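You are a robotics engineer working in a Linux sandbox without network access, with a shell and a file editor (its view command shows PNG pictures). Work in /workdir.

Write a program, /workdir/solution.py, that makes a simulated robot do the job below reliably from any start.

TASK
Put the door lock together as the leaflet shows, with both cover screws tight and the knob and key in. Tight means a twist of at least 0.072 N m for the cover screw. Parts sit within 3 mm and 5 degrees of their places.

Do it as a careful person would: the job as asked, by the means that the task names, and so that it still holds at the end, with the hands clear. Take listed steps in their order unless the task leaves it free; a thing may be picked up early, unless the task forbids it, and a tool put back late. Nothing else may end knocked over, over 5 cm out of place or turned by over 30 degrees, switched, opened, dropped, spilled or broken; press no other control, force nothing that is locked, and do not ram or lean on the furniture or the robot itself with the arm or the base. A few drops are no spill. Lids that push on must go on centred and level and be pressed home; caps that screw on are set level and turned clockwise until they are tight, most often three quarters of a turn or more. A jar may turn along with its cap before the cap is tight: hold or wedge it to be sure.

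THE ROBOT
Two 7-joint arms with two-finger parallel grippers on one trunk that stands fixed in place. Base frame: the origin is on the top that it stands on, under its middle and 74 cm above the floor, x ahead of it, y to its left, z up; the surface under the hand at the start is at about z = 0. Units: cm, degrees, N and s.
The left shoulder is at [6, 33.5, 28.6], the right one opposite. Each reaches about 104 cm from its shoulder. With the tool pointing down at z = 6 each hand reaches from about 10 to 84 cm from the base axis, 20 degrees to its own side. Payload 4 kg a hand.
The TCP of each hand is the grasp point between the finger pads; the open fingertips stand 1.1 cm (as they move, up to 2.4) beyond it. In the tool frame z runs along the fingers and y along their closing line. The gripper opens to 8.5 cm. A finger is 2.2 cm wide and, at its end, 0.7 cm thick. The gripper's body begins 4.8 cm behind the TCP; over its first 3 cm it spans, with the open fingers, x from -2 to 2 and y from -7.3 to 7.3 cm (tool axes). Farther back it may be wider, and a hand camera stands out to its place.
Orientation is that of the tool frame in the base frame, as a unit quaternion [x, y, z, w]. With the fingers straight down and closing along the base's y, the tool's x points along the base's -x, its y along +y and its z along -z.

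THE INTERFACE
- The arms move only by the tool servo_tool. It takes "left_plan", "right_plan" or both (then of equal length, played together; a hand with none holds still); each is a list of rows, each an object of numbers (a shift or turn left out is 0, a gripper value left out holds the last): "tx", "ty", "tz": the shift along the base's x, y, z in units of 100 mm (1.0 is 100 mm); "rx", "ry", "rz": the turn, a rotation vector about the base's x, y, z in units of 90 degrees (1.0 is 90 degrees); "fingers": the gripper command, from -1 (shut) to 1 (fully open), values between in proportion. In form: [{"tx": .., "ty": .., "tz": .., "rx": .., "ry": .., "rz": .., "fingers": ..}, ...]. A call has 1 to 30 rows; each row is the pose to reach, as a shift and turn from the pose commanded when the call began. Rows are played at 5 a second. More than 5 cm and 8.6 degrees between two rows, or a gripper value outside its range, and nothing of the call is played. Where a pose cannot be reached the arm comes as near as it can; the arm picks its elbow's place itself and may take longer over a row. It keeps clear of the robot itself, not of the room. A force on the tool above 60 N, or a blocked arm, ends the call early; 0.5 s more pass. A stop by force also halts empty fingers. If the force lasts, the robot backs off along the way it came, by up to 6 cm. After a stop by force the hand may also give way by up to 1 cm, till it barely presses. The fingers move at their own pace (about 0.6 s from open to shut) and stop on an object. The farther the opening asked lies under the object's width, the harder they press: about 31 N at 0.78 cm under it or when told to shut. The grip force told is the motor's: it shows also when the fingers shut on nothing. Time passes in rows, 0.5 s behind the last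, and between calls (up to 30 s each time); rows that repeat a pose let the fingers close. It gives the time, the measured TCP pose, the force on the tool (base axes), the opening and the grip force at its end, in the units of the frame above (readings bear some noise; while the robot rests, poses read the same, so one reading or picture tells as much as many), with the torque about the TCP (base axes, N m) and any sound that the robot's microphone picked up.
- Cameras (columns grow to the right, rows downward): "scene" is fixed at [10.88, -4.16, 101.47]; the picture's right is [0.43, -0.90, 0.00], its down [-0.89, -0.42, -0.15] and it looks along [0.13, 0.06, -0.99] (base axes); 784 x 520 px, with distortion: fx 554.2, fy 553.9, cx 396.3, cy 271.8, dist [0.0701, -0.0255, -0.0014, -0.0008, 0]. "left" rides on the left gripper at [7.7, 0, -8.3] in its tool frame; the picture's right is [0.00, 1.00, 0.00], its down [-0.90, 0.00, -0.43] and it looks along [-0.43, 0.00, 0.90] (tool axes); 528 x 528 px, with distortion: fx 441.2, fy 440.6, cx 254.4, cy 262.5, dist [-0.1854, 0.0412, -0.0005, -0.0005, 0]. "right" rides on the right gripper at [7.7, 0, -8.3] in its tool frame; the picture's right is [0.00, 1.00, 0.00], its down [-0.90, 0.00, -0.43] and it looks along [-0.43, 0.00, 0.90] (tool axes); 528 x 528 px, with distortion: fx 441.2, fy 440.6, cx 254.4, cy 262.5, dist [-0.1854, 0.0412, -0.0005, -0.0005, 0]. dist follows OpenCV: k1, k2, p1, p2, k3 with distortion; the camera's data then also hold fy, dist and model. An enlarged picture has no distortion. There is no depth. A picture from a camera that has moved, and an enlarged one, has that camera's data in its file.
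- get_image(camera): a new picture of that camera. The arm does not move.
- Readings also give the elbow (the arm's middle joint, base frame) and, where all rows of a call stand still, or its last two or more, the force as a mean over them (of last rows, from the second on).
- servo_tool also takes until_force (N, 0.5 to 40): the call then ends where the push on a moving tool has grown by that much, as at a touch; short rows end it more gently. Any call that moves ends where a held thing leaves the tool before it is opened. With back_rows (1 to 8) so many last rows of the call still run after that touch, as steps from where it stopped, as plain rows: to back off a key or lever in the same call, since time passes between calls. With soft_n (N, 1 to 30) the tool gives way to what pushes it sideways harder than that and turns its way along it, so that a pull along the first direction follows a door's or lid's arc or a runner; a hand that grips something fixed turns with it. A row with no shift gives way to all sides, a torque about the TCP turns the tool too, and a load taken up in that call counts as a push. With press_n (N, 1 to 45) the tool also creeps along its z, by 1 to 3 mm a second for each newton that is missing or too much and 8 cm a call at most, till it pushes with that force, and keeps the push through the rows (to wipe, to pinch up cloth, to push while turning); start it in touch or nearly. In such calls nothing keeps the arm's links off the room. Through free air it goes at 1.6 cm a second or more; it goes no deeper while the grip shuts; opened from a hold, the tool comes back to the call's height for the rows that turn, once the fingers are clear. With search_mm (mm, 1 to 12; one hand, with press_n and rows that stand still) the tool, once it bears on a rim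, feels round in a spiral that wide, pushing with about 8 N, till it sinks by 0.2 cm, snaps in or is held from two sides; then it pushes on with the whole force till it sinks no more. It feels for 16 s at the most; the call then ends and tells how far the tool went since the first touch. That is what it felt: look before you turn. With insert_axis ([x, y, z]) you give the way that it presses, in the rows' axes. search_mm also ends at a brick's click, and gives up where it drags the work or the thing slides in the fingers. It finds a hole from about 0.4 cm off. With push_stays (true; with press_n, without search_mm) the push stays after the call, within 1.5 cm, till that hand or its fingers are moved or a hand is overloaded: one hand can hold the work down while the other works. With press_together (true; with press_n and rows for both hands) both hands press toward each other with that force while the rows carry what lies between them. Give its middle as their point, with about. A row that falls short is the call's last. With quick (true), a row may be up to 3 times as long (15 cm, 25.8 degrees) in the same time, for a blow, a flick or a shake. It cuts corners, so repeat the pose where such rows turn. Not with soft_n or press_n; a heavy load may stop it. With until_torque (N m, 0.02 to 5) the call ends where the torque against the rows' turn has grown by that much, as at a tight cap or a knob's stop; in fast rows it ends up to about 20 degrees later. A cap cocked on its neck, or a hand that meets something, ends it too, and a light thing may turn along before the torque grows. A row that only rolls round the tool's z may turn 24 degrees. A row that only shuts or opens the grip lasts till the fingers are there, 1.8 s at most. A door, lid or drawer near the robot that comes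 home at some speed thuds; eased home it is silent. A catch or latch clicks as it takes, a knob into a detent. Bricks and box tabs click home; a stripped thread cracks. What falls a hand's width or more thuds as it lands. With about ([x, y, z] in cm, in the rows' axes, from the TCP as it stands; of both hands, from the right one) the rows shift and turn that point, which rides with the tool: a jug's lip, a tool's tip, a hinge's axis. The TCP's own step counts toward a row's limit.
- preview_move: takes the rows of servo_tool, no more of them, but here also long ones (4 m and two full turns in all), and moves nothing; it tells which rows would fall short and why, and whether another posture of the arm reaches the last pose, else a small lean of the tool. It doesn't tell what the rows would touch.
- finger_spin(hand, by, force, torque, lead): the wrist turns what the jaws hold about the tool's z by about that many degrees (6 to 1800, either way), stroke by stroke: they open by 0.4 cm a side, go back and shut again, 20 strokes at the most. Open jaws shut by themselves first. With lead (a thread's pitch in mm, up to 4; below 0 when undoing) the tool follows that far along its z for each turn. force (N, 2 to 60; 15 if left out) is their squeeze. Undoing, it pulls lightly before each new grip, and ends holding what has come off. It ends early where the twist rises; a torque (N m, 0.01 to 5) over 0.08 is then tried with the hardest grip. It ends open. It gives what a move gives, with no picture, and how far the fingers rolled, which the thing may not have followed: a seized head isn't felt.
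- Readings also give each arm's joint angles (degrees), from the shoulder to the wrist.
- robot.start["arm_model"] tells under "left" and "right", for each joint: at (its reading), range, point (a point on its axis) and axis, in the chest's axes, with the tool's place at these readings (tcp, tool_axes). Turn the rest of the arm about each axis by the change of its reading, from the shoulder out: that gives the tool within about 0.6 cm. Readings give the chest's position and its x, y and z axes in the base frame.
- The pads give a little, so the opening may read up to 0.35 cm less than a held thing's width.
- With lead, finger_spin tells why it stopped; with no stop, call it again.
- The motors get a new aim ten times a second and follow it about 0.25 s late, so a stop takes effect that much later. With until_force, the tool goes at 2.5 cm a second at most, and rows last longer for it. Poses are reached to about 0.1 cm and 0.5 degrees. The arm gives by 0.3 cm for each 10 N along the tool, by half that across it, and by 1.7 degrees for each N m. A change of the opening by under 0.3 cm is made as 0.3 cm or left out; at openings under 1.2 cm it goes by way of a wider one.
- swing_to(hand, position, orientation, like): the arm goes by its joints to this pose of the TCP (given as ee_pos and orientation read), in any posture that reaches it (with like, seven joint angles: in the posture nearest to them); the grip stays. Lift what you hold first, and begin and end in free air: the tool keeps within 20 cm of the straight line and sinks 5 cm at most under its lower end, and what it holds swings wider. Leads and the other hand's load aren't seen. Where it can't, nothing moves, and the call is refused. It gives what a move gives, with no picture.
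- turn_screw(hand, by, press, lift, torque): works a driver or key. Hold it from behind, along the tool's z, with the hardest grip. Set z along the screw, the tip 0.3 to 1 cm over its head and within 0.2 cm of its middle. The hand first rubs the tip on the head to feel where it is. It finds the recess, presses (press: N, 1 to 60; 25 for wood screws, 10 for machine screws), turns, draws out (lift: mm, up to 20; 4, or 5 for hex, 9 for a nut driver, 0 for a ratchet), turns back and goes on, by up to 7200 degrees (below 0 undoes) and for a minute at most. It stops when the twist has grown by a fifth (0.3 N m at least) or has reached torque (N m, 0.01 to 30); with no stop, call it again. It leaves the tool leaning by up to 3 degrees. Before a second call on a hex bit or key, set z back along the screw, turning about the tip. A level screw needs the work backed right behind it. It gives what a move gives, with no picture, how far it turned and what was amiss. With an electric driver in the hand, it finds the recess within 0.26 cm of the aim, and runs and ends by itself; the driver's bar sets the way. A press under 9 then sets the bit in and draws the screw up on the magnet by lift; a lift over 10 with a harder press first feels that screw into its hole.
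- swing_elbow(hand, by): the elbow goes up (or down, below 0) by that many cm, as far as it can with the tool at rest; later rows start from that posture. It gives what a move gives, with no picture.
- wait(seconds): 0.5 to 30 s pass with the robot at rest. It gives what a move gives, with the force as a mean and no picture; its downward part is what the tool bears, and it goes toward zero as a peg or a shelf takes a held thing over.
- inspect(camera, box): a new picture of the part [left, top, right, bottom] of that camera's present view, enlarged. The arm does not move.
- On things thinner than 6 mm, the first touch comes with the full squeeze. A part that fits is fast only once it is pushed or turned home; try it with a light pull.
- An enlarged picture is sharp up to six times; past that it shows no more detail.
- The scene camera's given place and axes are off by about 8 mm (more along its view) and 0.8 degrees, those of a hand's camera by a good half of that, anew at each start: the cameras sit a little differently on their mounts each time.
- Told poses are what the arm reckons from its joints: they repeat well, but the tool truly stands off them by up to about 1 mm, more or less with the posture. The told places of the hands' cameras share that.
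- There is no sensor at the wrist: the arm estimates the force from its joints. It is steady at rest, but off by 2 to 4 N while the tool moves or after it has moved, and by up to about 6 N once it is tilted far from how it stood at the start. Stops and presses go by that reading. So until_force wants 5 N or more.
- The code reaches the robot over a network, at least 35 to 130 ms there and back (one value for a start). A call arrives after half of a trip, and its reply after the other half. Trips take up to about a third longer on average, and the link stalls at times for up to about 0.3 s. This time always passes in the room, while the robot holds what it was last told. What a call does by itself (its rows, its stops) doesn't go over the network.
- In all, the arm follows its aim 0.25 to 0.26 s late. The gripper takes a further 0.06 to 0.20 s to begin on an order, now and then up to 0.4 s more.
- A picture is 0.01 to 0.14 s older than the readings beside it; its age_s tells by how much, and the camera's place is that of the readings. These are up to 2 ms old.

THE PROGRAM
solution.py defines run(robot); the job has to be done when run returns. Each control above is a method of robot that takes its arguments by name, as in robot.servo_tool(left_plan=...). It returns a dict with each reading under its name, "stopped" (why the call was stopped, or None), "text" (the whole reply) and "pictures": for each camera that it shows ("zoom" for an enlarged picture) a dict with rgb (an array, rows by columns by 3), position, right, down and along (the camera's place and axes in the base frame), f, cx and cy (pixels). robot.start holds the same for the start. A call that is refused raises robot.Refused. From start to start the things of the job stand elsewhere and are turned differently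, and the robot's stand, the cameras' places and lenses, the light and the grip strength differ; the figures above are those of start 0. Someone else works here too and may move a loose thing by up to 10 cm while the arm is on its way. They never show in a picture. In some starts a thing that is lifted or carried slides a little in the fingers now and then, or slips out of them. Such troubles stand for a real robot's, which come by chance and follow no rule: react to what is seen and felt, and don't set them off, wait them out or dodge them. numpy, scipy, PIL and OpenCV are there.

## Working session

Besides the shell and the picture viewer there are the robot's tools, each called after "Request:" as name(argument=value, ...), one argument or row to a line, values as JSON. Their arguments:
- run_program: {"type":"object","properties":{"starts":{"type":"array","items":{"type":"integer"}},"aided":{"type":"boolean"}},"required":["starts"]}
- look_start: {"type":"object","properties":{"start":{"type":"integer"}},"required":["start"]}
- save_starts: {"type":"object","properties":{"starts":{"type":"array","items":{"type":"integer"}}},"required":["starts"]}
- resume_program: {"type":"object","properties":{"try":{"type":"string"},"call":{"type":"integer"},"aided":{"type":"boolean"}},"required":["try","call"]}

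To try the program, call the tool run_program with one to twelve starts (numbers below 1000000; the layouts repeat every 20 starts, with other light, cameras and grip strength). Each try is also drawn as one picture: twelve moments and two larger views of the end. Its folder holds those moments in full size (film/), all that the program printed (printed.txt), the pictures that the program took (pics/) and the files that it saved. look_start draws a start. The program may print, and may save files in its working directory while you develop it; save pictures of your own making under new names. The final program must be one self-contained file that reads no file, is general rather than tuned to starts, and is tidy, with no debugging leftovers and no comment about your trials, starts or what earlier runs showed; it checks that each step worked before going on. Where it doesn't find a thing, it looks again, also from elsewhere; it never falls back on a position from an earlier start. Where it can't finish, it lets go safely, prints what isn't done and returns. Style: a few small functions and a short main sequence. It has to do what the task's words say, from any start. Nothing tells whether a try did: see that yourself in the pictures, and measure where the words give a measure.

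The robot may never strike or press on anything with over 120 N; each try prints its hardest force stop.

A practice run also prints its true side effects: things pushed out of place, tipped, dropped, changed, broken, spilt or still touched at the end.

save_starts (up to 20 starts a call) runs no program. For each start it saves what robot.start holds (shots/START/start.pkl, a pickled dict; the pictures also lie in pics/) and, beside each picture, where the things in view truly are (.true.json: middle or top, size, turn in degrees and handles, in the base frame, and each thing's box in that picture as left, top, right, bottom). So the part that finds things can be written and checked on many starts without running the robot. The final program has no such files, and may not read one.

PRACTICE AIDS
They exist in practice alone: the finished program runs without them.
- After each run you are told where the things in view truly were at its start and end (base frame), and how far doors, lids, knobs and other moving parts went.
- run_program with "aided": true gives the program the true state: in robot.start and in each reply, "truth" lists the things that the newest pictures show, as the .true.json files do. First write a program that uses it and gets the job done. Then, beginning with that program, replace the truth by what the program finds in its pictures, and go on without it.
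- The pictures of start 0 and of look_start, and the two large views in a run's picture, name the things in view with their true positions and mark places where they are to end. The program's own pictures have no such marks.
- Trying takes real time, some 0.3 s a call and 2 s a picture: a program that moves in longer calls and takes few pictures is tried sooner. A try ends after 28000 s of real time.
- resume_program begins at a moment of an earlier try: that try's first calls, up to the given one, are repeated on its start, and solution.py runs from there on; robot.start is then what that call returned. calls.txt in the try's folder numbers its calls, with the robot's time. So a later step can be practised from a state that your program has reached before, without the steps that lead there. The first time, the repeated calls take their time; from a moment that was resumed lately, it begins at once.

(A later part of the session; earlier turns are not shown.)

View /workdir/tmp/sc0.png

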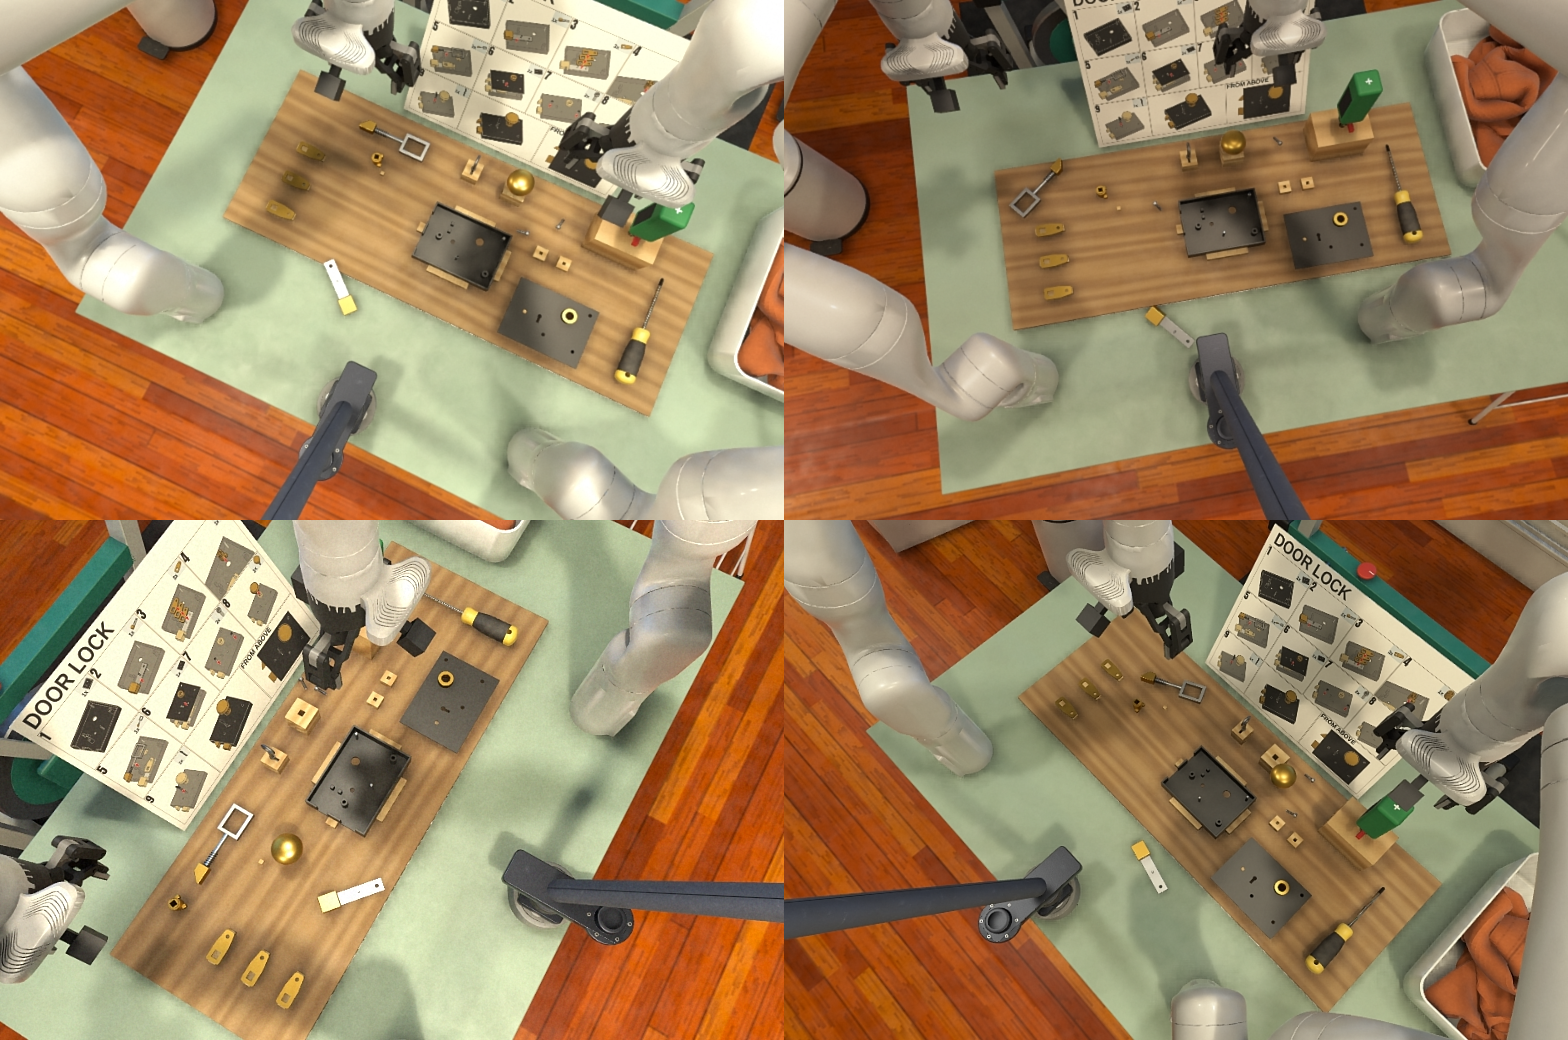

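View /workdir/tmp/sc4.png

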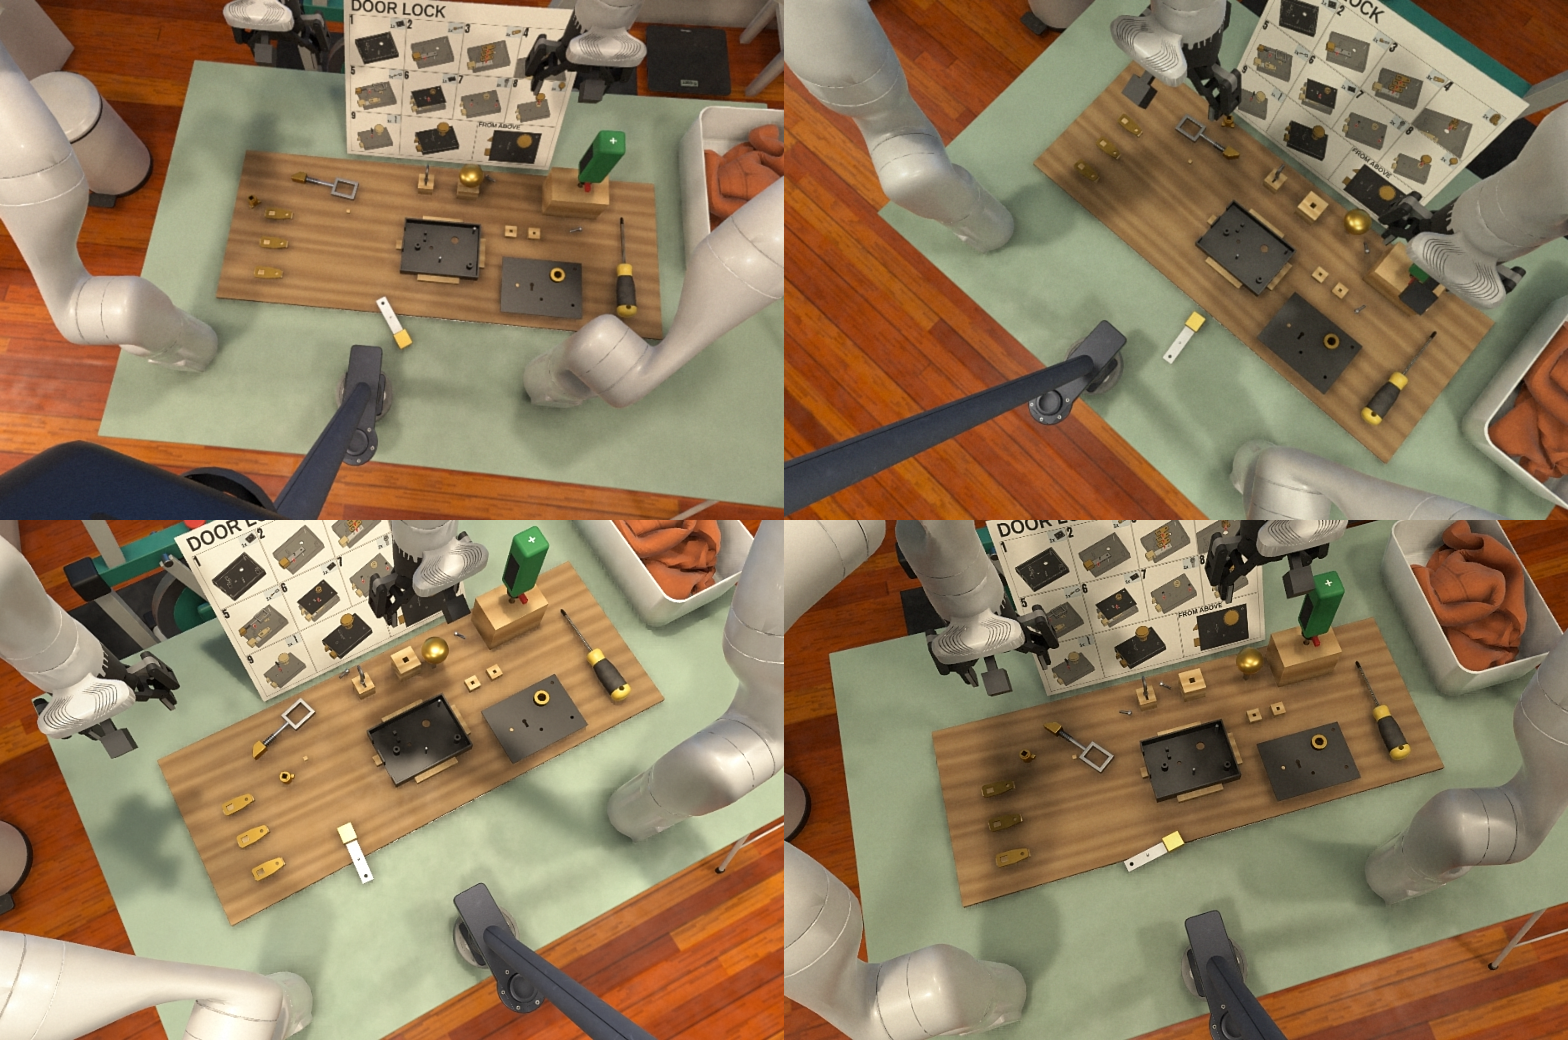

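View /workdir/tmp/sc12.png

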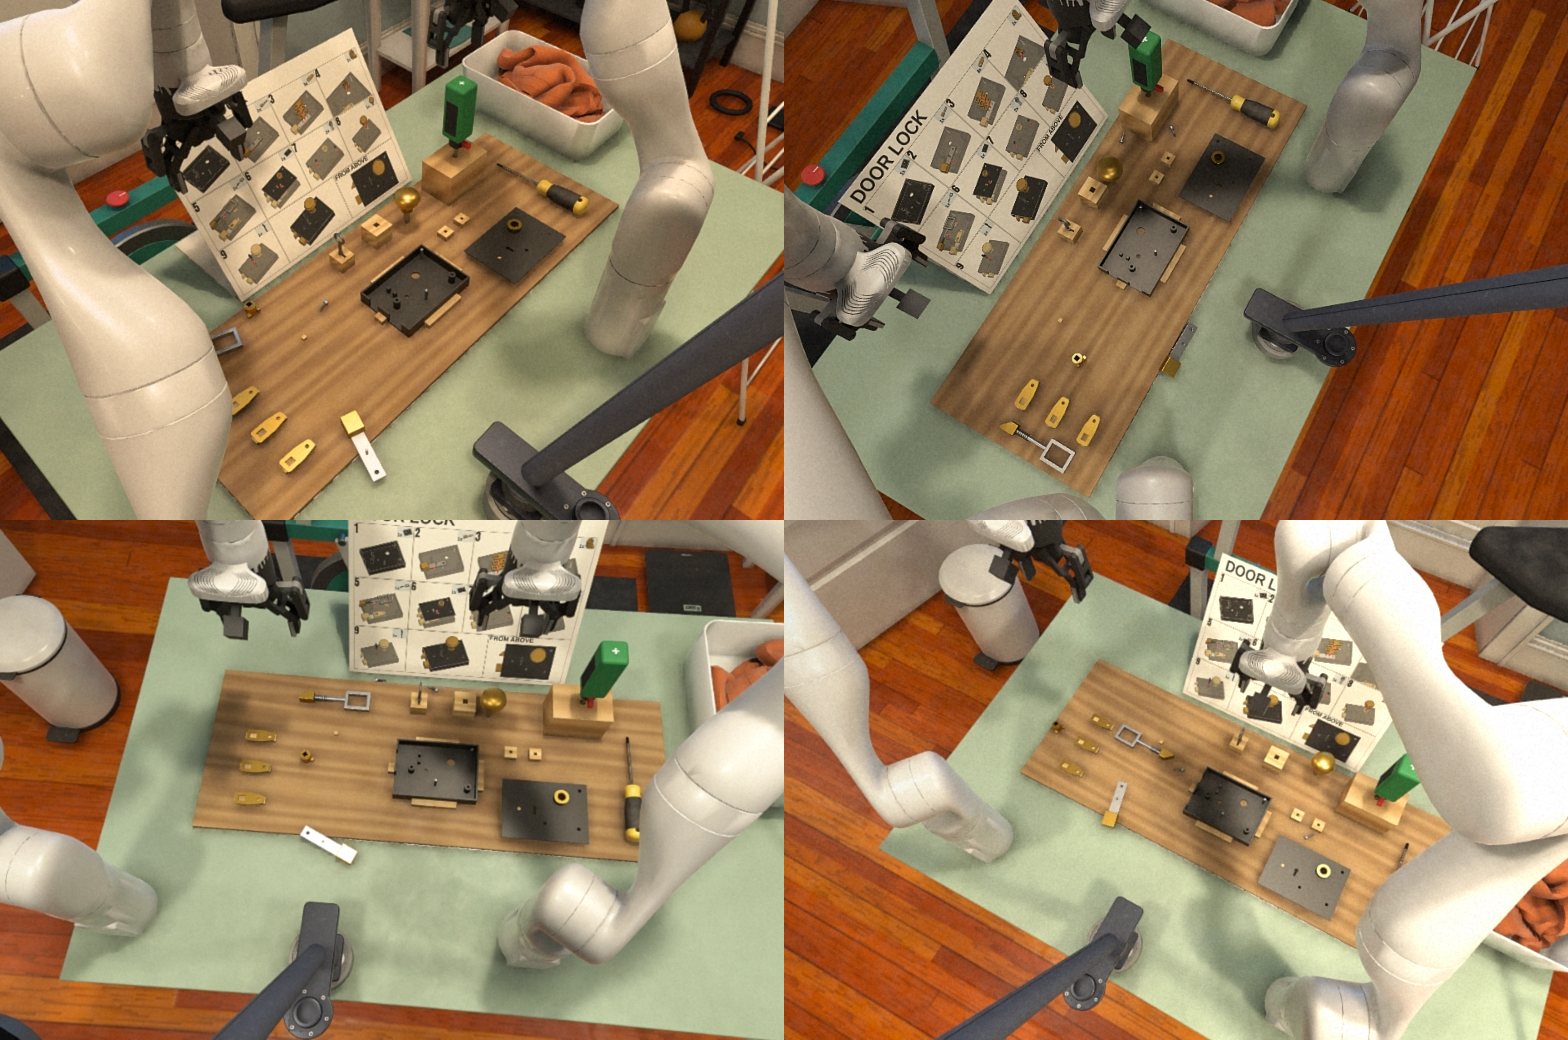

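```bash
cd /workdir; python3 -c "
import json
seen=set()
for i in range(20):
    for c in ['scene','left','right']:
        for t in json.load(open(f'shots/{i}/pics/000_{c}.true.json'))['things']:
            if t['name'] not in seen:
                seen.add(t['name']); print(i,t)
import pickle
for i in range(20):
    d=pickle.load(open(f'shots/{i}/start.pkl','rb'))
    print(i,d['left_ee_pos'],d['right_ee_pos'],d['left_orientation'],d['right_orientation'],d['pictures']['scene']['position'],d['pictures']['scene']['f'],d['pictures']['left']['f'],d['pictures']['left']['rgb'].shape,d['pictures']['scene']['rgb'].shape, d['chest position'])
"
```

```text
0 {'name': 'dead bolt', 'centre': [18.0, 10.4, 1.5], 'size': [10.2, 2.6, 1.7], 'yaw': 49.0, 'tilt': 7, 'foot_top_z': [0.0, 3.0], 'box': [323, 259, 357, 316]}
0 {'name': 'lock lever', 'centre': [26.0, 26.2, 2.0], 'size': [5.1, 2.2, 0.3], 'yaw': -90.0, 'tilt': 0, 'foot_top_z': [1.8, 2.1], 'box': [266, 200, 295, 219]}
0 {'name': 'latch follower', 'centre': [42.3, 14.5, 2.2], 'size': [1.9, 2.4, 2.4], 'yaw': -79.0, 'tilt': 0, 'foot_top_z': [1.0, 3.5], 'box': [371, 153, 384, 168]}
0 {'name': 'spring latch', 'centre': [47.5, 13.5, 1.9], 'size': [13.4, 3.8, 1.7], 'yaw': -90.0, 'tilt': 0, 'foot_top_z': [1.0, 2.7], 'box': [359, 120, 430, 163]}
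0 {'name': 'lock cover', 'centre': [28.0, -26.0, 2.9], 'size': [15.0, 11.0, 1.4], 'yaw': -90.0, 'tilt': 0, 'foot_top_z': [2.2, 3.6], 'box': [497, 277, 600, 370]}
0 {'name': 'door knob', 'centre': [47.5, -11.0, 5.1], 'size': [4.8, 4.8, 7.6], 'yaw': -90.0, 'tilt': 0, 'foot_top_z': [1.3, 8.9], 'box': [507, 169, 535, 196]}
0 {'name': 'door key', 'centre': [47.7, -2.5, 4.8], 'size': [0.9, 2.5, 7.3], 'yaw': -90.0, 'tilt': 0, 'foot_top_z': [1.2, 8.5], 'box': [470, 155, 480, 175]}
0 {'name': 'cover screw', 'centre': [41.4, -15.6, 1.3], 'size': [0.9, 0.9, 2.2], 'yaw': 35.0, 'tilt': 82, 'foot_top_z': [0.6, 2.0], 'box': [517, 229, 529, 236]}
0 {'name': 'electric cross screwdriver', 'centre': [46.9, -31.5, 16.9], 'size': [4.2, 4.2, 13.4], 'yaw': -90.0, 'tilt': 0, 'foot_top_z': [10.2, 23.6], 'box': [629, 202, 695, 242]}
0 {'name': 'way bar (green end pushed in: it drives in; red: o', 'centre': [46.4, -31.5, 11.8], 'moves': 'slides', 'axis': [-1.0, 0.0, -0.01], 'now': 0.5, 'shut_open': [-0.5, 0.5], 'box': [631, 236, 640, 247]}
0 {'name': 'electric cross screwdriver shaft', 'centre': [47.0, -31.5, 6.5], 'moves': 'turns', 'axis': [-0.01, 0.0, 1.0], 'pivot': [47.0, -31.5, 1.6], 'now': -0.0, 'shut_open': [0.0, 360.0]}
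0 {'name': 'tool block', 'centre': [47.0, -31.5, 4.5], 'size': [10.5, 7.0, 7.0], 'yaw': -90.0, 'tilt': 0, 'foot_top_z': [1.0, 8.0], 'box': [581, 209, 664, 271]}
0 {'name': 'lock leaflet', 'centre': [63.7, -6.5, 13.3], 'size': [42.0, 19.3, 26.5], 'yaw': -90.0, 'tilt': 0, 'foot_top_z': [0.0, 26.5], 'box': [404, -5, 691, 200]}
2 {'name': 'lock case', 'centre': [34.0, -1.5, 2.5], 'size': [15.0, 11.0, 2.9], 'yaw': -90.0, 'tilt': 0, 'foot_top_z': [1.0, 3.9], 'box': [305, 204, 411, 317]}
2 {'name': 'lock work board', 'centre': [36.5, -1.5, 2.3], 'size': [84.0, 32.0, 4.6], 'yaw': -90.0, 'tilt': 0, 'foot_top_z': [0.0, 4.6], 'box': [107, 18, 549, 546]}
3 {'name': 'cross screwdriver', 'centre': [34.0, -41.5, 2.5], 'size': [20.4, 3.4, 3.1], 'yaw': 0.0, 'tilt': 0, 'foot_top_z': [1.0, 4.1], 'handles': [[28.4, -41.5, 2.5]], 'box': [520, 367, 602, 455]}
0 [43.18, 15.83, 31.82] [42.36, -17.9, 34.75] [0.0, 1.0, 0.0, 0.0] [0.0, 1.0, 0.002, 0.001] [ 10.88  -4.16 101.47] 554.2 441.2 (528, 528, 3) (520, 784, 3) [0.01, -0.01, 28.58]
1 [46.04, 28.91, 33.74] [43.99, -13.41, 30.72] [0.0, 1.0, 0.0, 0.001] [0.0, 1.0, 0.0, 0.0] [ -1.28   6.2  108.3 ] 579.0 441.2 (528, 528, 3) (520, 784, 3) [0.01, 0.01, 28.6]
2 [48.35, 32.77, 28.7] [36.74, -8.06, 33.23] [0.0, 1.0, 0.0, 0.0] [0.0, 1.0, 0.0, 0.0] [14.52 18.86 98.85] 619.5 441.2 (528, 528, 3) (520, 784, 3) [-0.0, -0.02, 28.57]
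3 [36.36, 9.71, 35.49] [45.81, -29.22, 35.39] [0.0, 1.0, 0.0, 0.0] [0.0, 1.0, 0.0, 0.001] [  9.35 -23.86  98.61] 523.1 441.2 (528, 528, 3) (520, 784, 3) [-0.02, -0.0, 28.58]
4 [51.59, 17.35, 25.25] [46.84, -27.58, 29.04] [-0.002, 1.0, 0.0, 0.0] [0.001, 1.0, 0.0, 0.0] [ -6.5   -6.94 100.02] 522.4 441.2 (528, 528, 3) (520, 784, 3) [0.0, 0.02, 28.57]
5 [36.42, 9.46, 35.16] [37.58, -26.41, 35.21] [0.001, 1.0, 0.0, 0.0] [0.0, 1.0, 0.001, 0.0] [  7.85 -15.13  99.54] 538.5 441.2 (528, 528, 3) (520, 784, 3) [-0.0, 0.0, 28.58]
6 [45.86, 29.19, 28.31] [44.44, -11.69, 25.38] [-0.001, 1.0, 0.0, 0.0] [0.0, 1.0, 0.0, -0.001] [ 5.57 11.58 97.34] 577.6 441.2 (528, 528, 3) (520, 784, 3) [0.0, -0.01, 28.58]
7 [42.99, 16.08, 28.41] [42.3, -18.03, 33.92] [0.0, 1.0, 0.0, -0.001] [0.0, 1.0, 0.001, 0.001] [-1.83  6.36 96.5 ] 585.7 441.2 (528, 528, 3) (520, 784, 3) [0.01, -0.02, 28.58]
8 [36.66, 8.44, 32.82] [47.2, -26.98, 25.65] [0.0, 1.0, 0.0, 0.0] [0.001, 1.0, 0.0, 0.0] [-10.92  22.13 101.5 ] 591.8 441.2 (528, 528, 3) (520, 784, 3) [-0.03, 0.0, 28.58]
9 [34.93, 29.99, 34.89] [37.5, -3.0, 28.91] [-0.001, 1.0, -0.001, 0.0] [0.0, 1.0, 0.0, 0.0] [ 4.58 21.26 99.68] 673.6 441.2 (528, 528, 3) (520, 784, 3) [-0.01, 0.02, 28.57]
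10 [36.74, 8.09, 32.44] [48.55, -24.46, 29.59] [0.0, 1.0, 0.0, 0.0] [0.001, 1.0, 0.001, 0.0] [-5.11 -4.05 99.23] 643.5 441.2 (528, 528, 3) (520, 784, 3) [-0.01, 0.0, 28.57]
11 [44.38, 31.39, 31.66] [37.57, -1.35, 34.6] [0.0, 1.0, 0.0, 0.001] [-0.001, 1.0, 0.0, 0.0] [  0.37  21.88 102.01] 544.4 441.2 (528, 528, 3) (520, 784, 3) [0.01, 0.0, 28.55]
12 [54.23, 3.31, 28.66] [51.6, -46.4, 25.66] [0.0, 1.0, 0.001, -0.001] [-0.001, 1.0, 0.0, 0.0] [-11.31  35.6   87.89] 653.6 441.2 (528, 528, 3) (520, 784, 3) [-0.01, 0.0, 28.57]
13 [47.75, 25.94, 30.75] [43.41, -15.13, 32.2] [0.0, 1.0, 0.001, 0.0] [0.0, 1.0, 0.0, 0.0] [  8.79  22.98 100.76] 566.1 441.2 (528, 528, 3) (520, 784, 3) [0.01, -0.01, 28.57]
14 [44.48, 11.66, 26.98] [47.97, -25.55, 27.11] [0.0, 1.0, 0.0, 0.001] [0.001, 1.0, 0.0, 0.0] [ -7.71 -11.34  96.85] 573.4 441.2 (528, 528, 3) (520, 784, 3) [0.0, -0.0, 28.58]
15 [43.46, 32.65, 34.0] [45.6, -5.87, 27.27] [0.0, 1.0, 0.0, 0.0] [0.0, 1.0, 0.0, 0.0] [  0.32 -11.24  98.  ] 490.7 441.2 (528, 528, 3) (520, 784, 3) [0.02, -0.02, 28.59]
16 [41.96, 18.88, 34.56] [47.88, -25.65, 25.02] [0.0, 1.0, -0.001, 0.001] [-0.001, 1.0, 0.0, 0.001] [ -7.16  -3.03 140.04] 709.4 441.2 (528, 528, 3) (520, 784, 3) [-0.01, 0.01, 28.58]
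17 [43.56, 14.73, 35.6] [50.78, -34.47, 24.92] [0.0, 1.0, 0.0, 0.0] [-0.001, 1.0, 0.0, 0.001] [ -2.86   5.79 101.5 ] 649.7 441.2 (528, 528, 3) (520, 784, 3) [0.01, -0.0, 28.58]
18 [47.44, 26.49, 25.67] [43.06, -16.16, 31.39] [0.001, 1.0, 0.0, 0.0] [0.0, 1.0, 0.0, 0.0] [11.32  2.24 99.87] 542.9 441.2 (528, 528, 3) (520, 784, 3) [-0.0, 0.01, 28.57]
19 [49.06, 34.82, 31.94] [37.36, -4.31, 29.4] [0.0, 1.0, -0.002, 0.0] [0.0, 1.0, 0.0, 0.0] [ -8.48  -0.75 105.23] 608.5 441.2 (528, 528, 3) (520, 784, 3) [-0.0, 0.02, 28.58]
```

```bash
cd /workdir; cat > solution.py <<'EOF'
import numpy as np, time
from scipy.spatial.transform import Rotation as Rot

def pose(r, h):
    return np.array(r[h+'_ee_pos'], float), Rot.from_quat(r[h+'_orientation'])

def down(yaw=0, pitch=0):
    return Rot.from_euler('z', yaw, degrees=True) * Rot.from_euler('y', pitch, degrees=True) * Rot.from_quat([0,1,0,0])

def go(robot, st, h, p, R, f=None):
    p0, R0 = pose(st['r'], h)
    d = np.array(p) - p0
    rv = (R * R0.inv()).as_rotvec(degrees=True)
    n = int(max(1, np.ceil(np.linalg.norm(d)/4), np.ceil(np.linalg.norm(rv)/8)))
    rows = []
    for i in range(1, n+1):
        s = i/n
        row = dict(zip(['tx','ty','tz','rx','ry','rz'], [*(d*s/10), *(rv*s/90)]))
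        if f is not None: row['fingers'] = f
        rows.append({k: float(v) for k, v in row.items()})
    st['r'] = robot.servo_tool(**{h+'_plan': rows})
    print(st['r']['text'], list(st['r'].keys()), list(st['r'].get('pictures', {}).keys()))

def run(robot):
    st = {'r': robot.start}
    print([m for m in dir(robot) if not m.startswith('__')])
    go(robot, st, 'left', [35, 40, 35], down())
    go(robot, st, 'right', [35, -40, 35], down())
    r = robot.get_image(camera='scene')
    print(r['text'])
    x0, y0, x1, y1 = 340, 0, 580, 170
    for b in [(345,20,405,70),(400,20,460,75),(455,25,520,80),(510,25,575,85),(345,70,405,115),(400,70,460,120),(455,75,515,125),(505,80,565,130),(345,115,405,160),(405,115,470,165),(470,120,560,170)]:
        r = robot.inspect(camera='scene', box=list(b))
    print(r['text'], {k:(v if k!='rgb' else v.shape) for k,v in r['pictures']['zoom'].items()})
    go(robot, st, 'right', [38, -11.5, 35], down(0,-60))
    r = robot.get_image(camera='right')
    for b in [(0,0,264,264),(264,0,528,264),(0,264,264,528),(264,264,528,528)]:
        r = robot.inspect(camera='right', box=list(b))
    print(r['text'], {k:(v if k!='rgb' else v.shape) for k,v in r['pictures']['zoom'].items()})
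EOF
```

```text
(no output)
```

Request:
run_program(
  starts=[4],
  aided=true,
)

```text
start 4: the program ran to its end; ended at 9 s after 20 calls; force stops 0; side effects: none; picture: runs/002_start4/film.png
truly, at the start (base frame, cm): dead bolt middle [13.7, -3.7, 1.6], turned 35.0 degrees; lock lever middle [21.0, 21.2, 2.0], turned -90.0 degrees; lock lever middle [27.2, 21.2, 2.0], turned -90.0 degrees; lock lever middle [33.4, 21.2, 2.0], turned -90.0 degrees; latch follower middle [35.6, 26.6, 2.2], turned -135.0 degrees; spring latch middle [41.0, 13.0, 1.9], turned -99.0 degrees; lock cover middle [23.0, -31.0, 2.9], turned -90.0 degrees; door knob middle [42.5, -16.0, 5.1], turned -90.0 degrees; door key middle [42.7, -7.5, 4.8], turned -90.0 degrees; cover screw middle [35.7, -37.8, 1.3], turned 44.0 degrees; cover screw middle [45.4, -20.7, 1.3], turned -50.0 degrees; electric cross screwdriver middle [41.9, -36.5, 16.9], turned -90.0 degrees; way bar (green end pushed in: it drives in; red: o middle [41.4, -36.5, 11.8], slid to 0.5 (shut -0.5, open 0.5); tool block middle [42.0, -36.5, 4.5], turned -90.0 degrees; lock leaflet middle [58.7, -11.5, 13.3], turned -90.0 degrees; lock work board middle [31.5, -11.5, 2.3], turned -90.0 degrees
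truly, at the end (base frame, cm): dead bolt middle [13.7, -3.7, 1.6], turned 35.0 degrees; lock lever middle [21.0, 21.2, 2.0], turned -90.0 degrees; lock lever middle [27.2, 21.2, 2.0], turned -90.0 degrees; lock lever middle [33.4, 21.2, 2.0], turned -90.0 degrees; latch follower middle [35.6, 26.6, 2.2], turned -135.0 degrees; spring latch middle [41.0, 13.0, 1.9], turned -99.0 degrees; lock cover middle [23.0, -31.0, 2.9], turned -90.0 degrees; door key middle [42.7, -7.5, 4.8], turned -90.0 degrees; electric cross screwdriver middle [41.9, -36.5, 16.9], turned -90.0 degrees; lock leaflet middle [58.7, -11.5, 13.3], turned -90.0 degrees; way bar (green end pushed in: it drives in; red: o middle [41.4, -36.5, 11.8], slid to 0.5 (shut -0.5, open 0.5); lock case middle [29.0, -11.5, 2.5], turned -90.0 degrees; lock work board middle [31.5, -11.5, 2.3], turned -90.0 degrees; tool block middle [42.0, -36.5, 4.5], turned -90.0 degrees
truly, parts that move: way bar (green end pushed in: it drives in; red: o slides from -5 (shut) to 5 (open) mm: 5 at the start, 5 to 5 on the way, 5 at the end
nt angles: [-81.8, 34.4, -110.2, 99.1, 32.1, 93.2, 149.9]
right_elbow: [7.93, -56.19, 63.61]
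right joints allow a turn about the tool's z of: [360.0, -50.0]
chest position: [0.0, 0.02, 28.57]
chest axes: [[1.0, 0.0, 0.0], [0.0, 1.0, 0.0], [0.0, 0.0, 1.0]] ['stopped', 'text', 't', 'left_ee_pos', 'left_orientation', 'left_ft_force', 'left_wrist_torque', 'left_grip_width', 'left_grasp_force', 'left_joint angles', 'left_elbow', 'right_ee_pos', 'right_orientation', 'right_ft_force', 'right_wrist_torque', 'right_grip_width', 'right_grasp_force', 'right_joint angles', 'right_elbow', "right joints allow a turn about the tool's z of", 'chest position', 'chest axes', 'truth', 'pictures'] []
taken
8.80 times; it has an f, cx and cy of its own {'position': array([ -6.5 ,  -6.94, 100.02]), 'right': array([ 0.1081, -0.9941,  0.    ]), 'down': array([-0.9503, -0.1033, -0.2937]), 'along': array([ 0.292 ,  0.0317, -0.9559]), 'f': 4596.2, 'cx': -644.1, 'cy': 1366.8, 'age_s': 0.121, 'rgb': (521, 784, 3)}
t: 8.2
left_ee_pos: [34.92, 39.98, 34.99]
left_orientation: [-0.002, 1.0, 0.0, 0.0]
left_ft_force: [-0.2, -1.0, -0.6]
left_wrist_torque: [-0.11, 0.2, -0.08]
left_grip_width: 8.51
left_grasp_force: 0.2
left_joint angles: [-94.7, 15.5, -97.9, 98.8, 15.5, 83.6, 174.6]
left_elbow: [3.9, 43.49, 69.31]
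right_ee_pos: [38.08, -11.52, 34.97]
right_orientation: [0.001, 0.867, -0.004, 0.498]
right_ft_force: [1.8, 0.1, -3.7]
right_wrist_torque: [0.12, -0.65, 0.13]
right_grip_width: 8.51
right_grasp_force: 0.1
right_joint angles: [-99.3, 2.5, -169.6, 131.9, 76.1, 57.5, 60.2]
right_elbow: [3.88, -34.4, 70.58]
right joints allow a turn about the tool's z of: [230.0, -110.0]
chest position: [0.0, 0.02, 28.57]
chest axes: [[1.0, 0.0, 0.0], [0.0, 1.0, 0.0], [0.0, 0.0, 1.0]] ['stopped', 'text', 't', 'left_ee_pos', 'left_orientation', 'left_ft_force', 'left_wrist_torque', 'left_grip_width', 'left_grasp_force', 'left_joint angles', 'left_elbow', 'right_ee_pos', 'right_orientation', 'right_ft_force', 'right_wrist_torque', 'right_grip_width', 'right_grasp_force', 'right_joint angles', 'right_elbow', "right joints allow a turn about the tool's z of", 'chest position', 'chest axes', 'truth', 'pictures'] []
1.69 times; it has an f, cx and cy of its own {'position': array([ 26.98, -11.59,  32.56]), 'right': array([ 0.0052,  1.    , -0.005 ]), 'down': array([0.0838, 0.0046, 0.9965]), 'along': array([ 0.9965, -0.0057, -0.0838]), 'f': 746.3, 'cx': -16.4, 'cy': -1.9, 'age_s': 0.035, 'rgb': (528, 528, 3)}
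```

```bash
cd /workdir; ls -R runs/002_start4; head -c 1500 runs/002_start4/printed.txt; cat runs/002_start4/calls.txt | cut -c1-200
```

```text
runs/002_start4:
calls.txt
film
film.png
pics
printed.txt
solution.py

runs/002_start4/film:
00_0s.png
01_0s.png
02_0s.png
03_5s.png
04_5s.png
05_5s.png
06_5s.png
07_5s.png
08_5s.png
09_9s.png
10_9s.png
11_9s.png

runs/002_start4/pics:
000_left.json
000_left.png
000_right.json
000_right.png
000_scene.json
000_scene.png
003_scene.json
003_scene.png
004_zoom.json
004_zoom.png
005_zoom.json
005_zoom.png
006_zoom.json
006_zoom.png
007_zoom.json
007_zoom.png
008_zoom.json
008_zoom.png
009_zoom.json
009_zoom.png
010_zoom.json
010_zoom.png
011_zoom.json
011_zoom.png
012_zoom.json
012_zoom.png
013_zoom.json
013_zoom.png
014_zoom.json
014_zoom.png
016_right.json
016_right.png
017_zoom.json
017_zoom.png
018_zoom.json
018_zoom.png
019_zoom.json
019_zoom.png
020_zoom.json
020_zoom.png
['Refused', '_answer', '_n', 'start']
t: 2.9
left_ee_pos: [34.89, 40.06, 34.98]
left_orientation: [-0.002, 1.0, -0.001, 0.002]
left_ft_force: [1.0, -1.5, -1.1]
left_wrist_torque: [-0.01, 0.33, -0.15]
left_grip_width: 8.51
left_grasp_force: 0.0
left_joint angles: [-95.3, 15.7, -98.4, 99.0, 15.5, 83.5, 174.6]
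left_elbow: [3.7, 43.59, 69.32]
right_ee_pos: [46.84, -27.59, 29.03]
right_orientation: [0.001, 1.0, 0.0, 0.0]
right_ft_force: [0.4, 0.9, -0.9]
right_wrist_torque: [-0.12, -0.01, -0.06]
right_grip_width: 8.51
right_grasp_force: 0.0
right_joint angles: [-39.5, 37.9, -82.4, 90.0, 37.7, 85.3, 135.4]
right_elbow: [24.9, -50.0, 62.2]
left joints allow a turn about the tool's z of: [50.0, -360.0]
chest position: [0.0, 0.02, 28.57]
chest axes: [[1.0, 0.0, 0.0], [0.0, 1.0, 0.0], [0.0, 0.0, 1.0]] ['stopped', 'text', 't', 'left_ee_pos', 'left_orientation', 'left_ft_force', 'left_wrist_torque', 'left_grip_width', 'left_grasp_force', 'left_joint angles', 'left_elbow', 'right_ee_pos', 'right_orientation', 'right_ft_force', 'right_wrist_torque', 'right_grip_width', 'right_grasp_force', 'right_joint angles', 'right_elbow', "left joints allow a turn about the tool's z of", 'chest position', 'chest axes', 'truth', 'pictures'] []
t: 4.5
left_ee_pos: [34.92, 39.97, 34.99]
left_orientation: [-0.002, 1.0, 0.0, -0.001]
left_ft_force: [-0.2, -1.1, -0.6]
left_wrist_torque: [-0.09, 0.2, -0.1]
left_grip_width: 8.51
left_grasp_force: 0.0
left_joint angles: [-94.6, 15.5, -97.8, 98.8, 15.4, 83.6, 174.1 2.9 s servo_tool
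2 4.5 s servo_tool
3 4.5 s get_image
4 4.6 s inspect
5 4.7 s inspect
6 4.8 s inspect
7 4.9 s inspect
8 5.0 s inspect
9 5.1 s inspect
10 5.2 s inspect
11 5.3 s inspect
12 5.4 s inspect
13 5.5 s inspect
14 5.6 s inspect
15 8.2 s servo_tool
16 8.3 s get_image
17 8.4 s inspect
18 8.5 s inspect
19 8.6 s inspect
20 8.7 s inspect
```

View /workdir/runs/002_start4/pics/016_right.png

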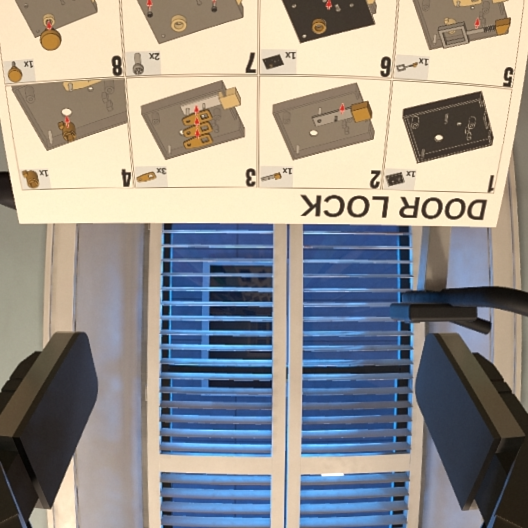

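View /workdir/runs/002_start4/pics/006_zoom.png

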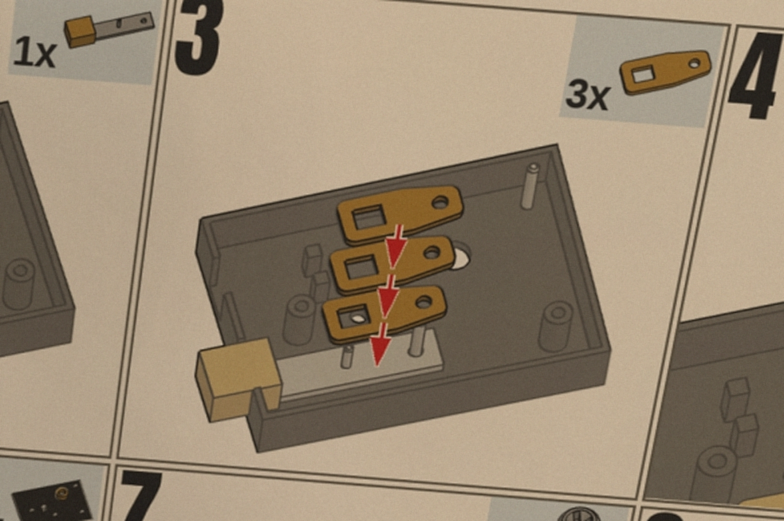

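```bash
cd /workdir; cat > mont.py <<'EOF'
import sys, cv2, numpy as np
def montage(files, out, cols=2, w=None):
    ims=[cv2.imread(f) if isinstance(f,str) else f for f in files]
    if w: ims=[cv2.resize(i,(w,int(i.shape[0]*w/i.shape[1])),interpolation=cv2.INTER_AREA) for i in ims]
    H=max(i.shape[0] for i in ims); W=max(i.shape[1] for i in ims)
    rows=(len(ims)+cols-1)//cols
    M=np.zeros((rows*H,cols*W,3),np.uint8)
    for k,i in enumerate(ims):
        M[(k//cols)*H:(k//cols)*H+i.shape[0],(k%cols)*W:(k%cols)*W+i.shape[1]]=i
        if isinstance(files[k],str): cv2.putText(M,files[k].split('/')[-1][:-4],((k%cols)*W+3,(k//cols)*H+14),0,0.45,(0,255,255),1)
    cv2.imwrite(out,M)
if __name__=='__main__':
    montage(sys.argv[4:],sys.argv[1],int(sys.argv[2]),int(sys.argv[3]) or None)
EOF
P=runs/002_start4/pics; python3 mont.py tmp/a.png 2 0 $P/004_zoom.png $P/005_zoom.png $P/007_zoom.png $P/008_zoom.png;  python3 mont.py tmp/b.png 2 0 $P/009_zoom.png $P/010_zoom.png $P/011_zoom.png $P/012_zoom.png $P/013_zoom.png $P/014_zoom.png
```

```text
(no output)
```

View /workdir/tmp/a.png

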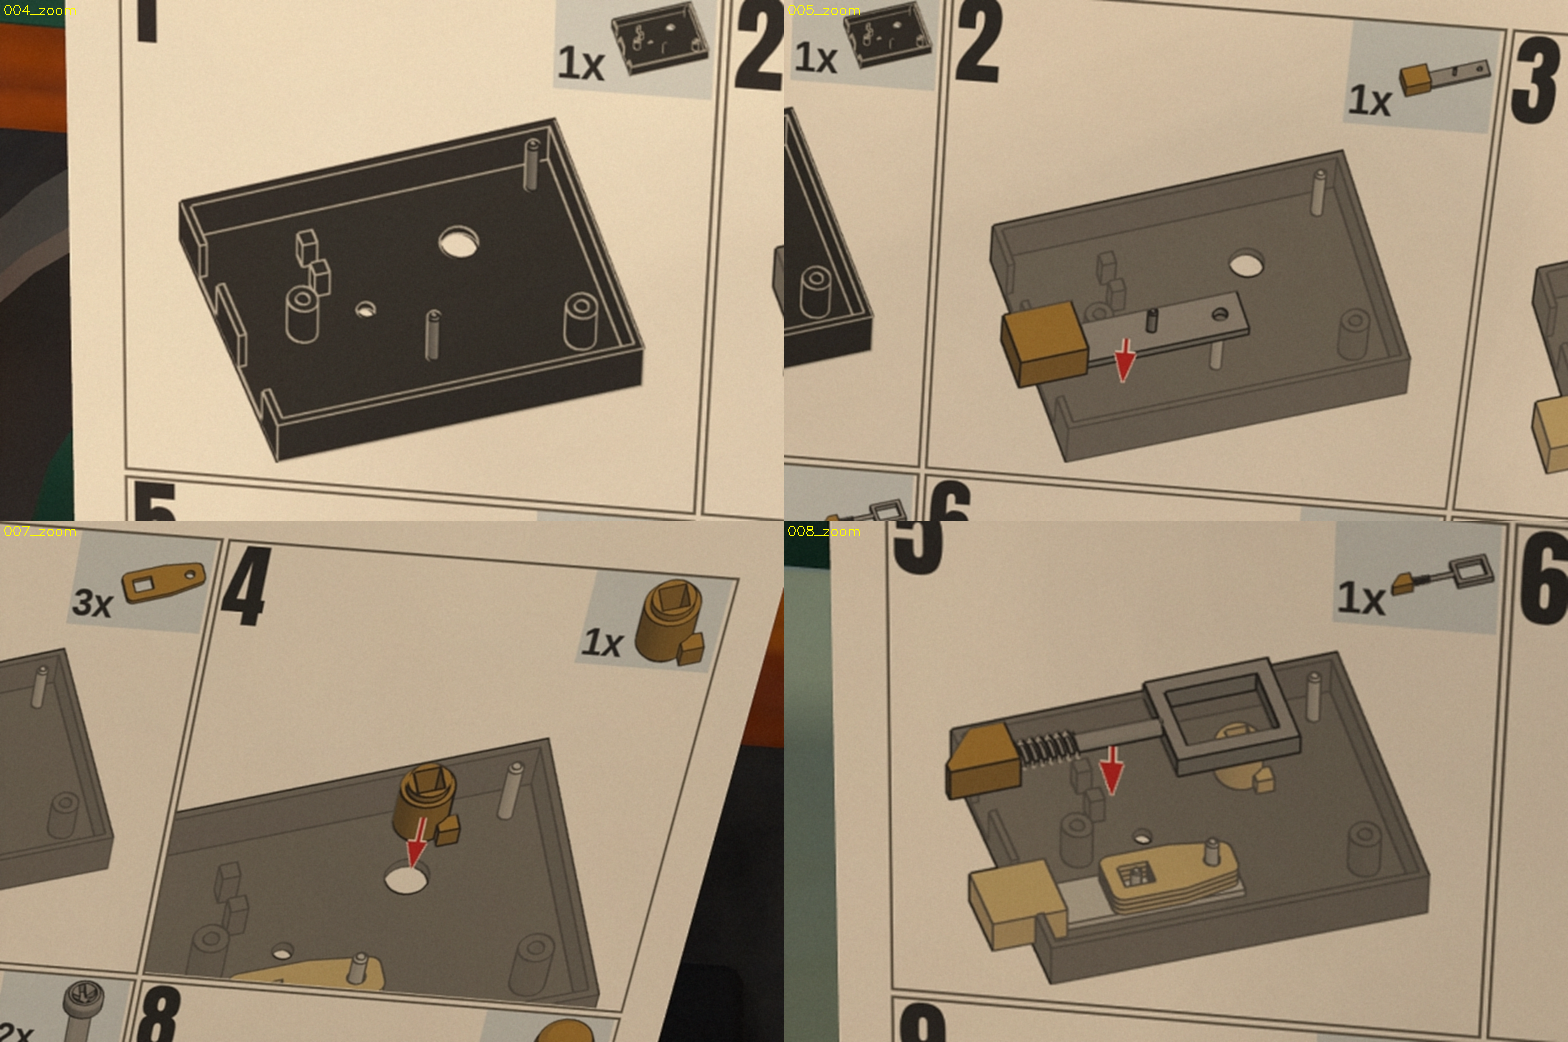

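View /workdir/tmp/b.png

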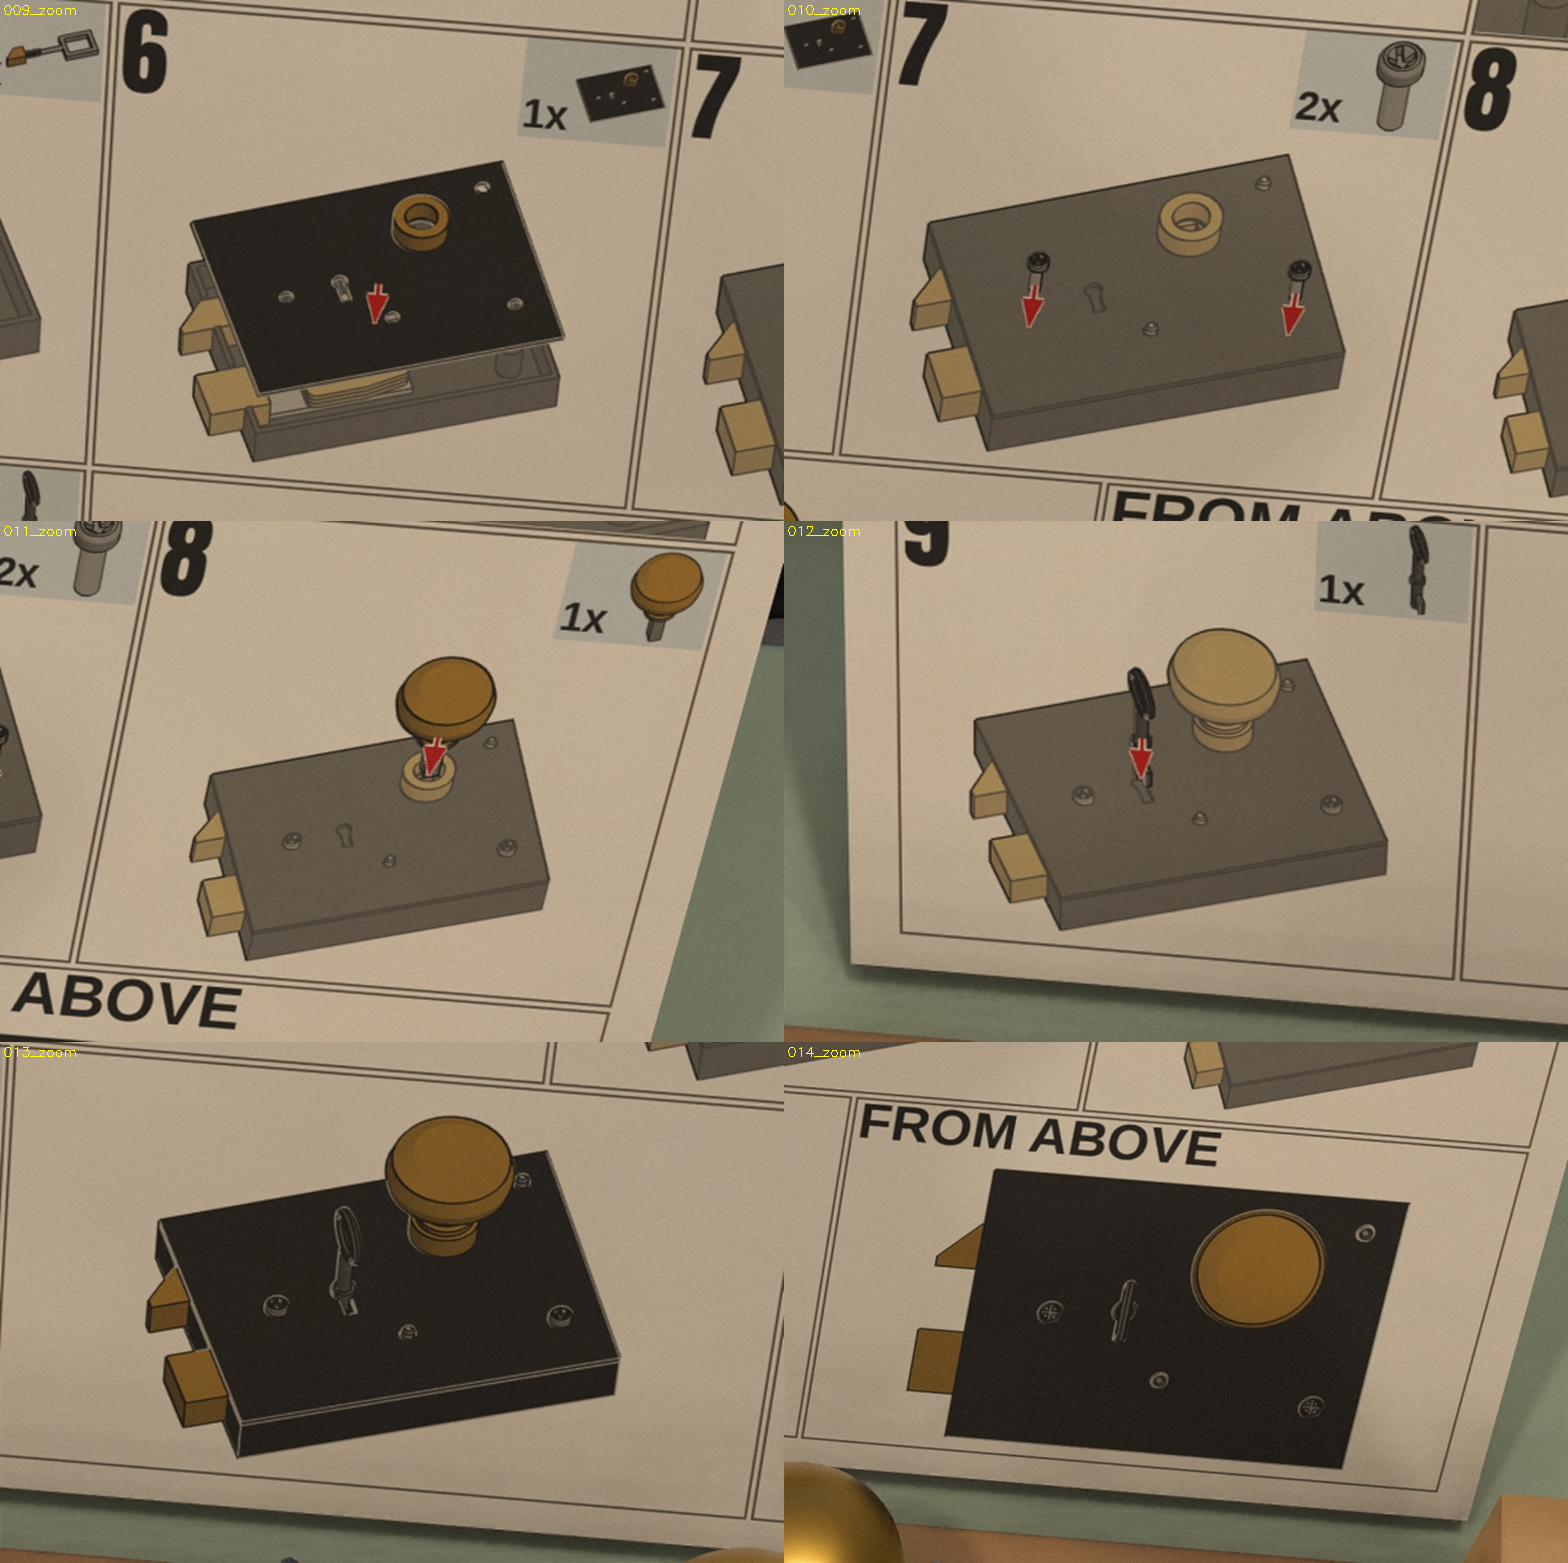

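Request:
look_start(
  start=2,
)

```text
t: 0.0
left_ee_pos: [48.35, 32.77, 28.7]
left_orientation: [0.0, 1.0, 0.0, 0.0]
left_ft_force: [0.0, 0.0, 0.0]
left_wrist_torque: [0.0, 0.0, 0.0]
left_grip_width: 8.53
left_grasp_force: 0.1
left_joint angles: [-40.3, 29.3, -63.6, 88.6, 26.6, 78.6, 154.3]
left_elbow: [20.8, 46.69, 65.5]
right_ee_pos: [36.74, -8.06, 33.23]
right_orientation: [0.0, 1.0, 0.0, 0.0]
right_ft_force: [0.0, 0.0, 0.0]
right_wrist_torque: [0.0, 0.0, 0.0]
right_grip_width: 8.53
right_grasp_force: 0.1
right_joint angles: [26.2, 12.7, -16.1, 87.9, 3.6, 79.9, 137.5]
right_elbow: [14.39, -29.5, 69.69]
chest position: [-0.0, -0.02, 28.57]
chest axes: [[1.0, 0.0, 0.0], [0.0, 1.0, 0.0], [0.0, 0.0, 1.0]]
pictures: runs/003_start2/pics/000_scene.png, runs/003_start2/pics/000_right.png, runs/003_start2/pics/000_left.png
```

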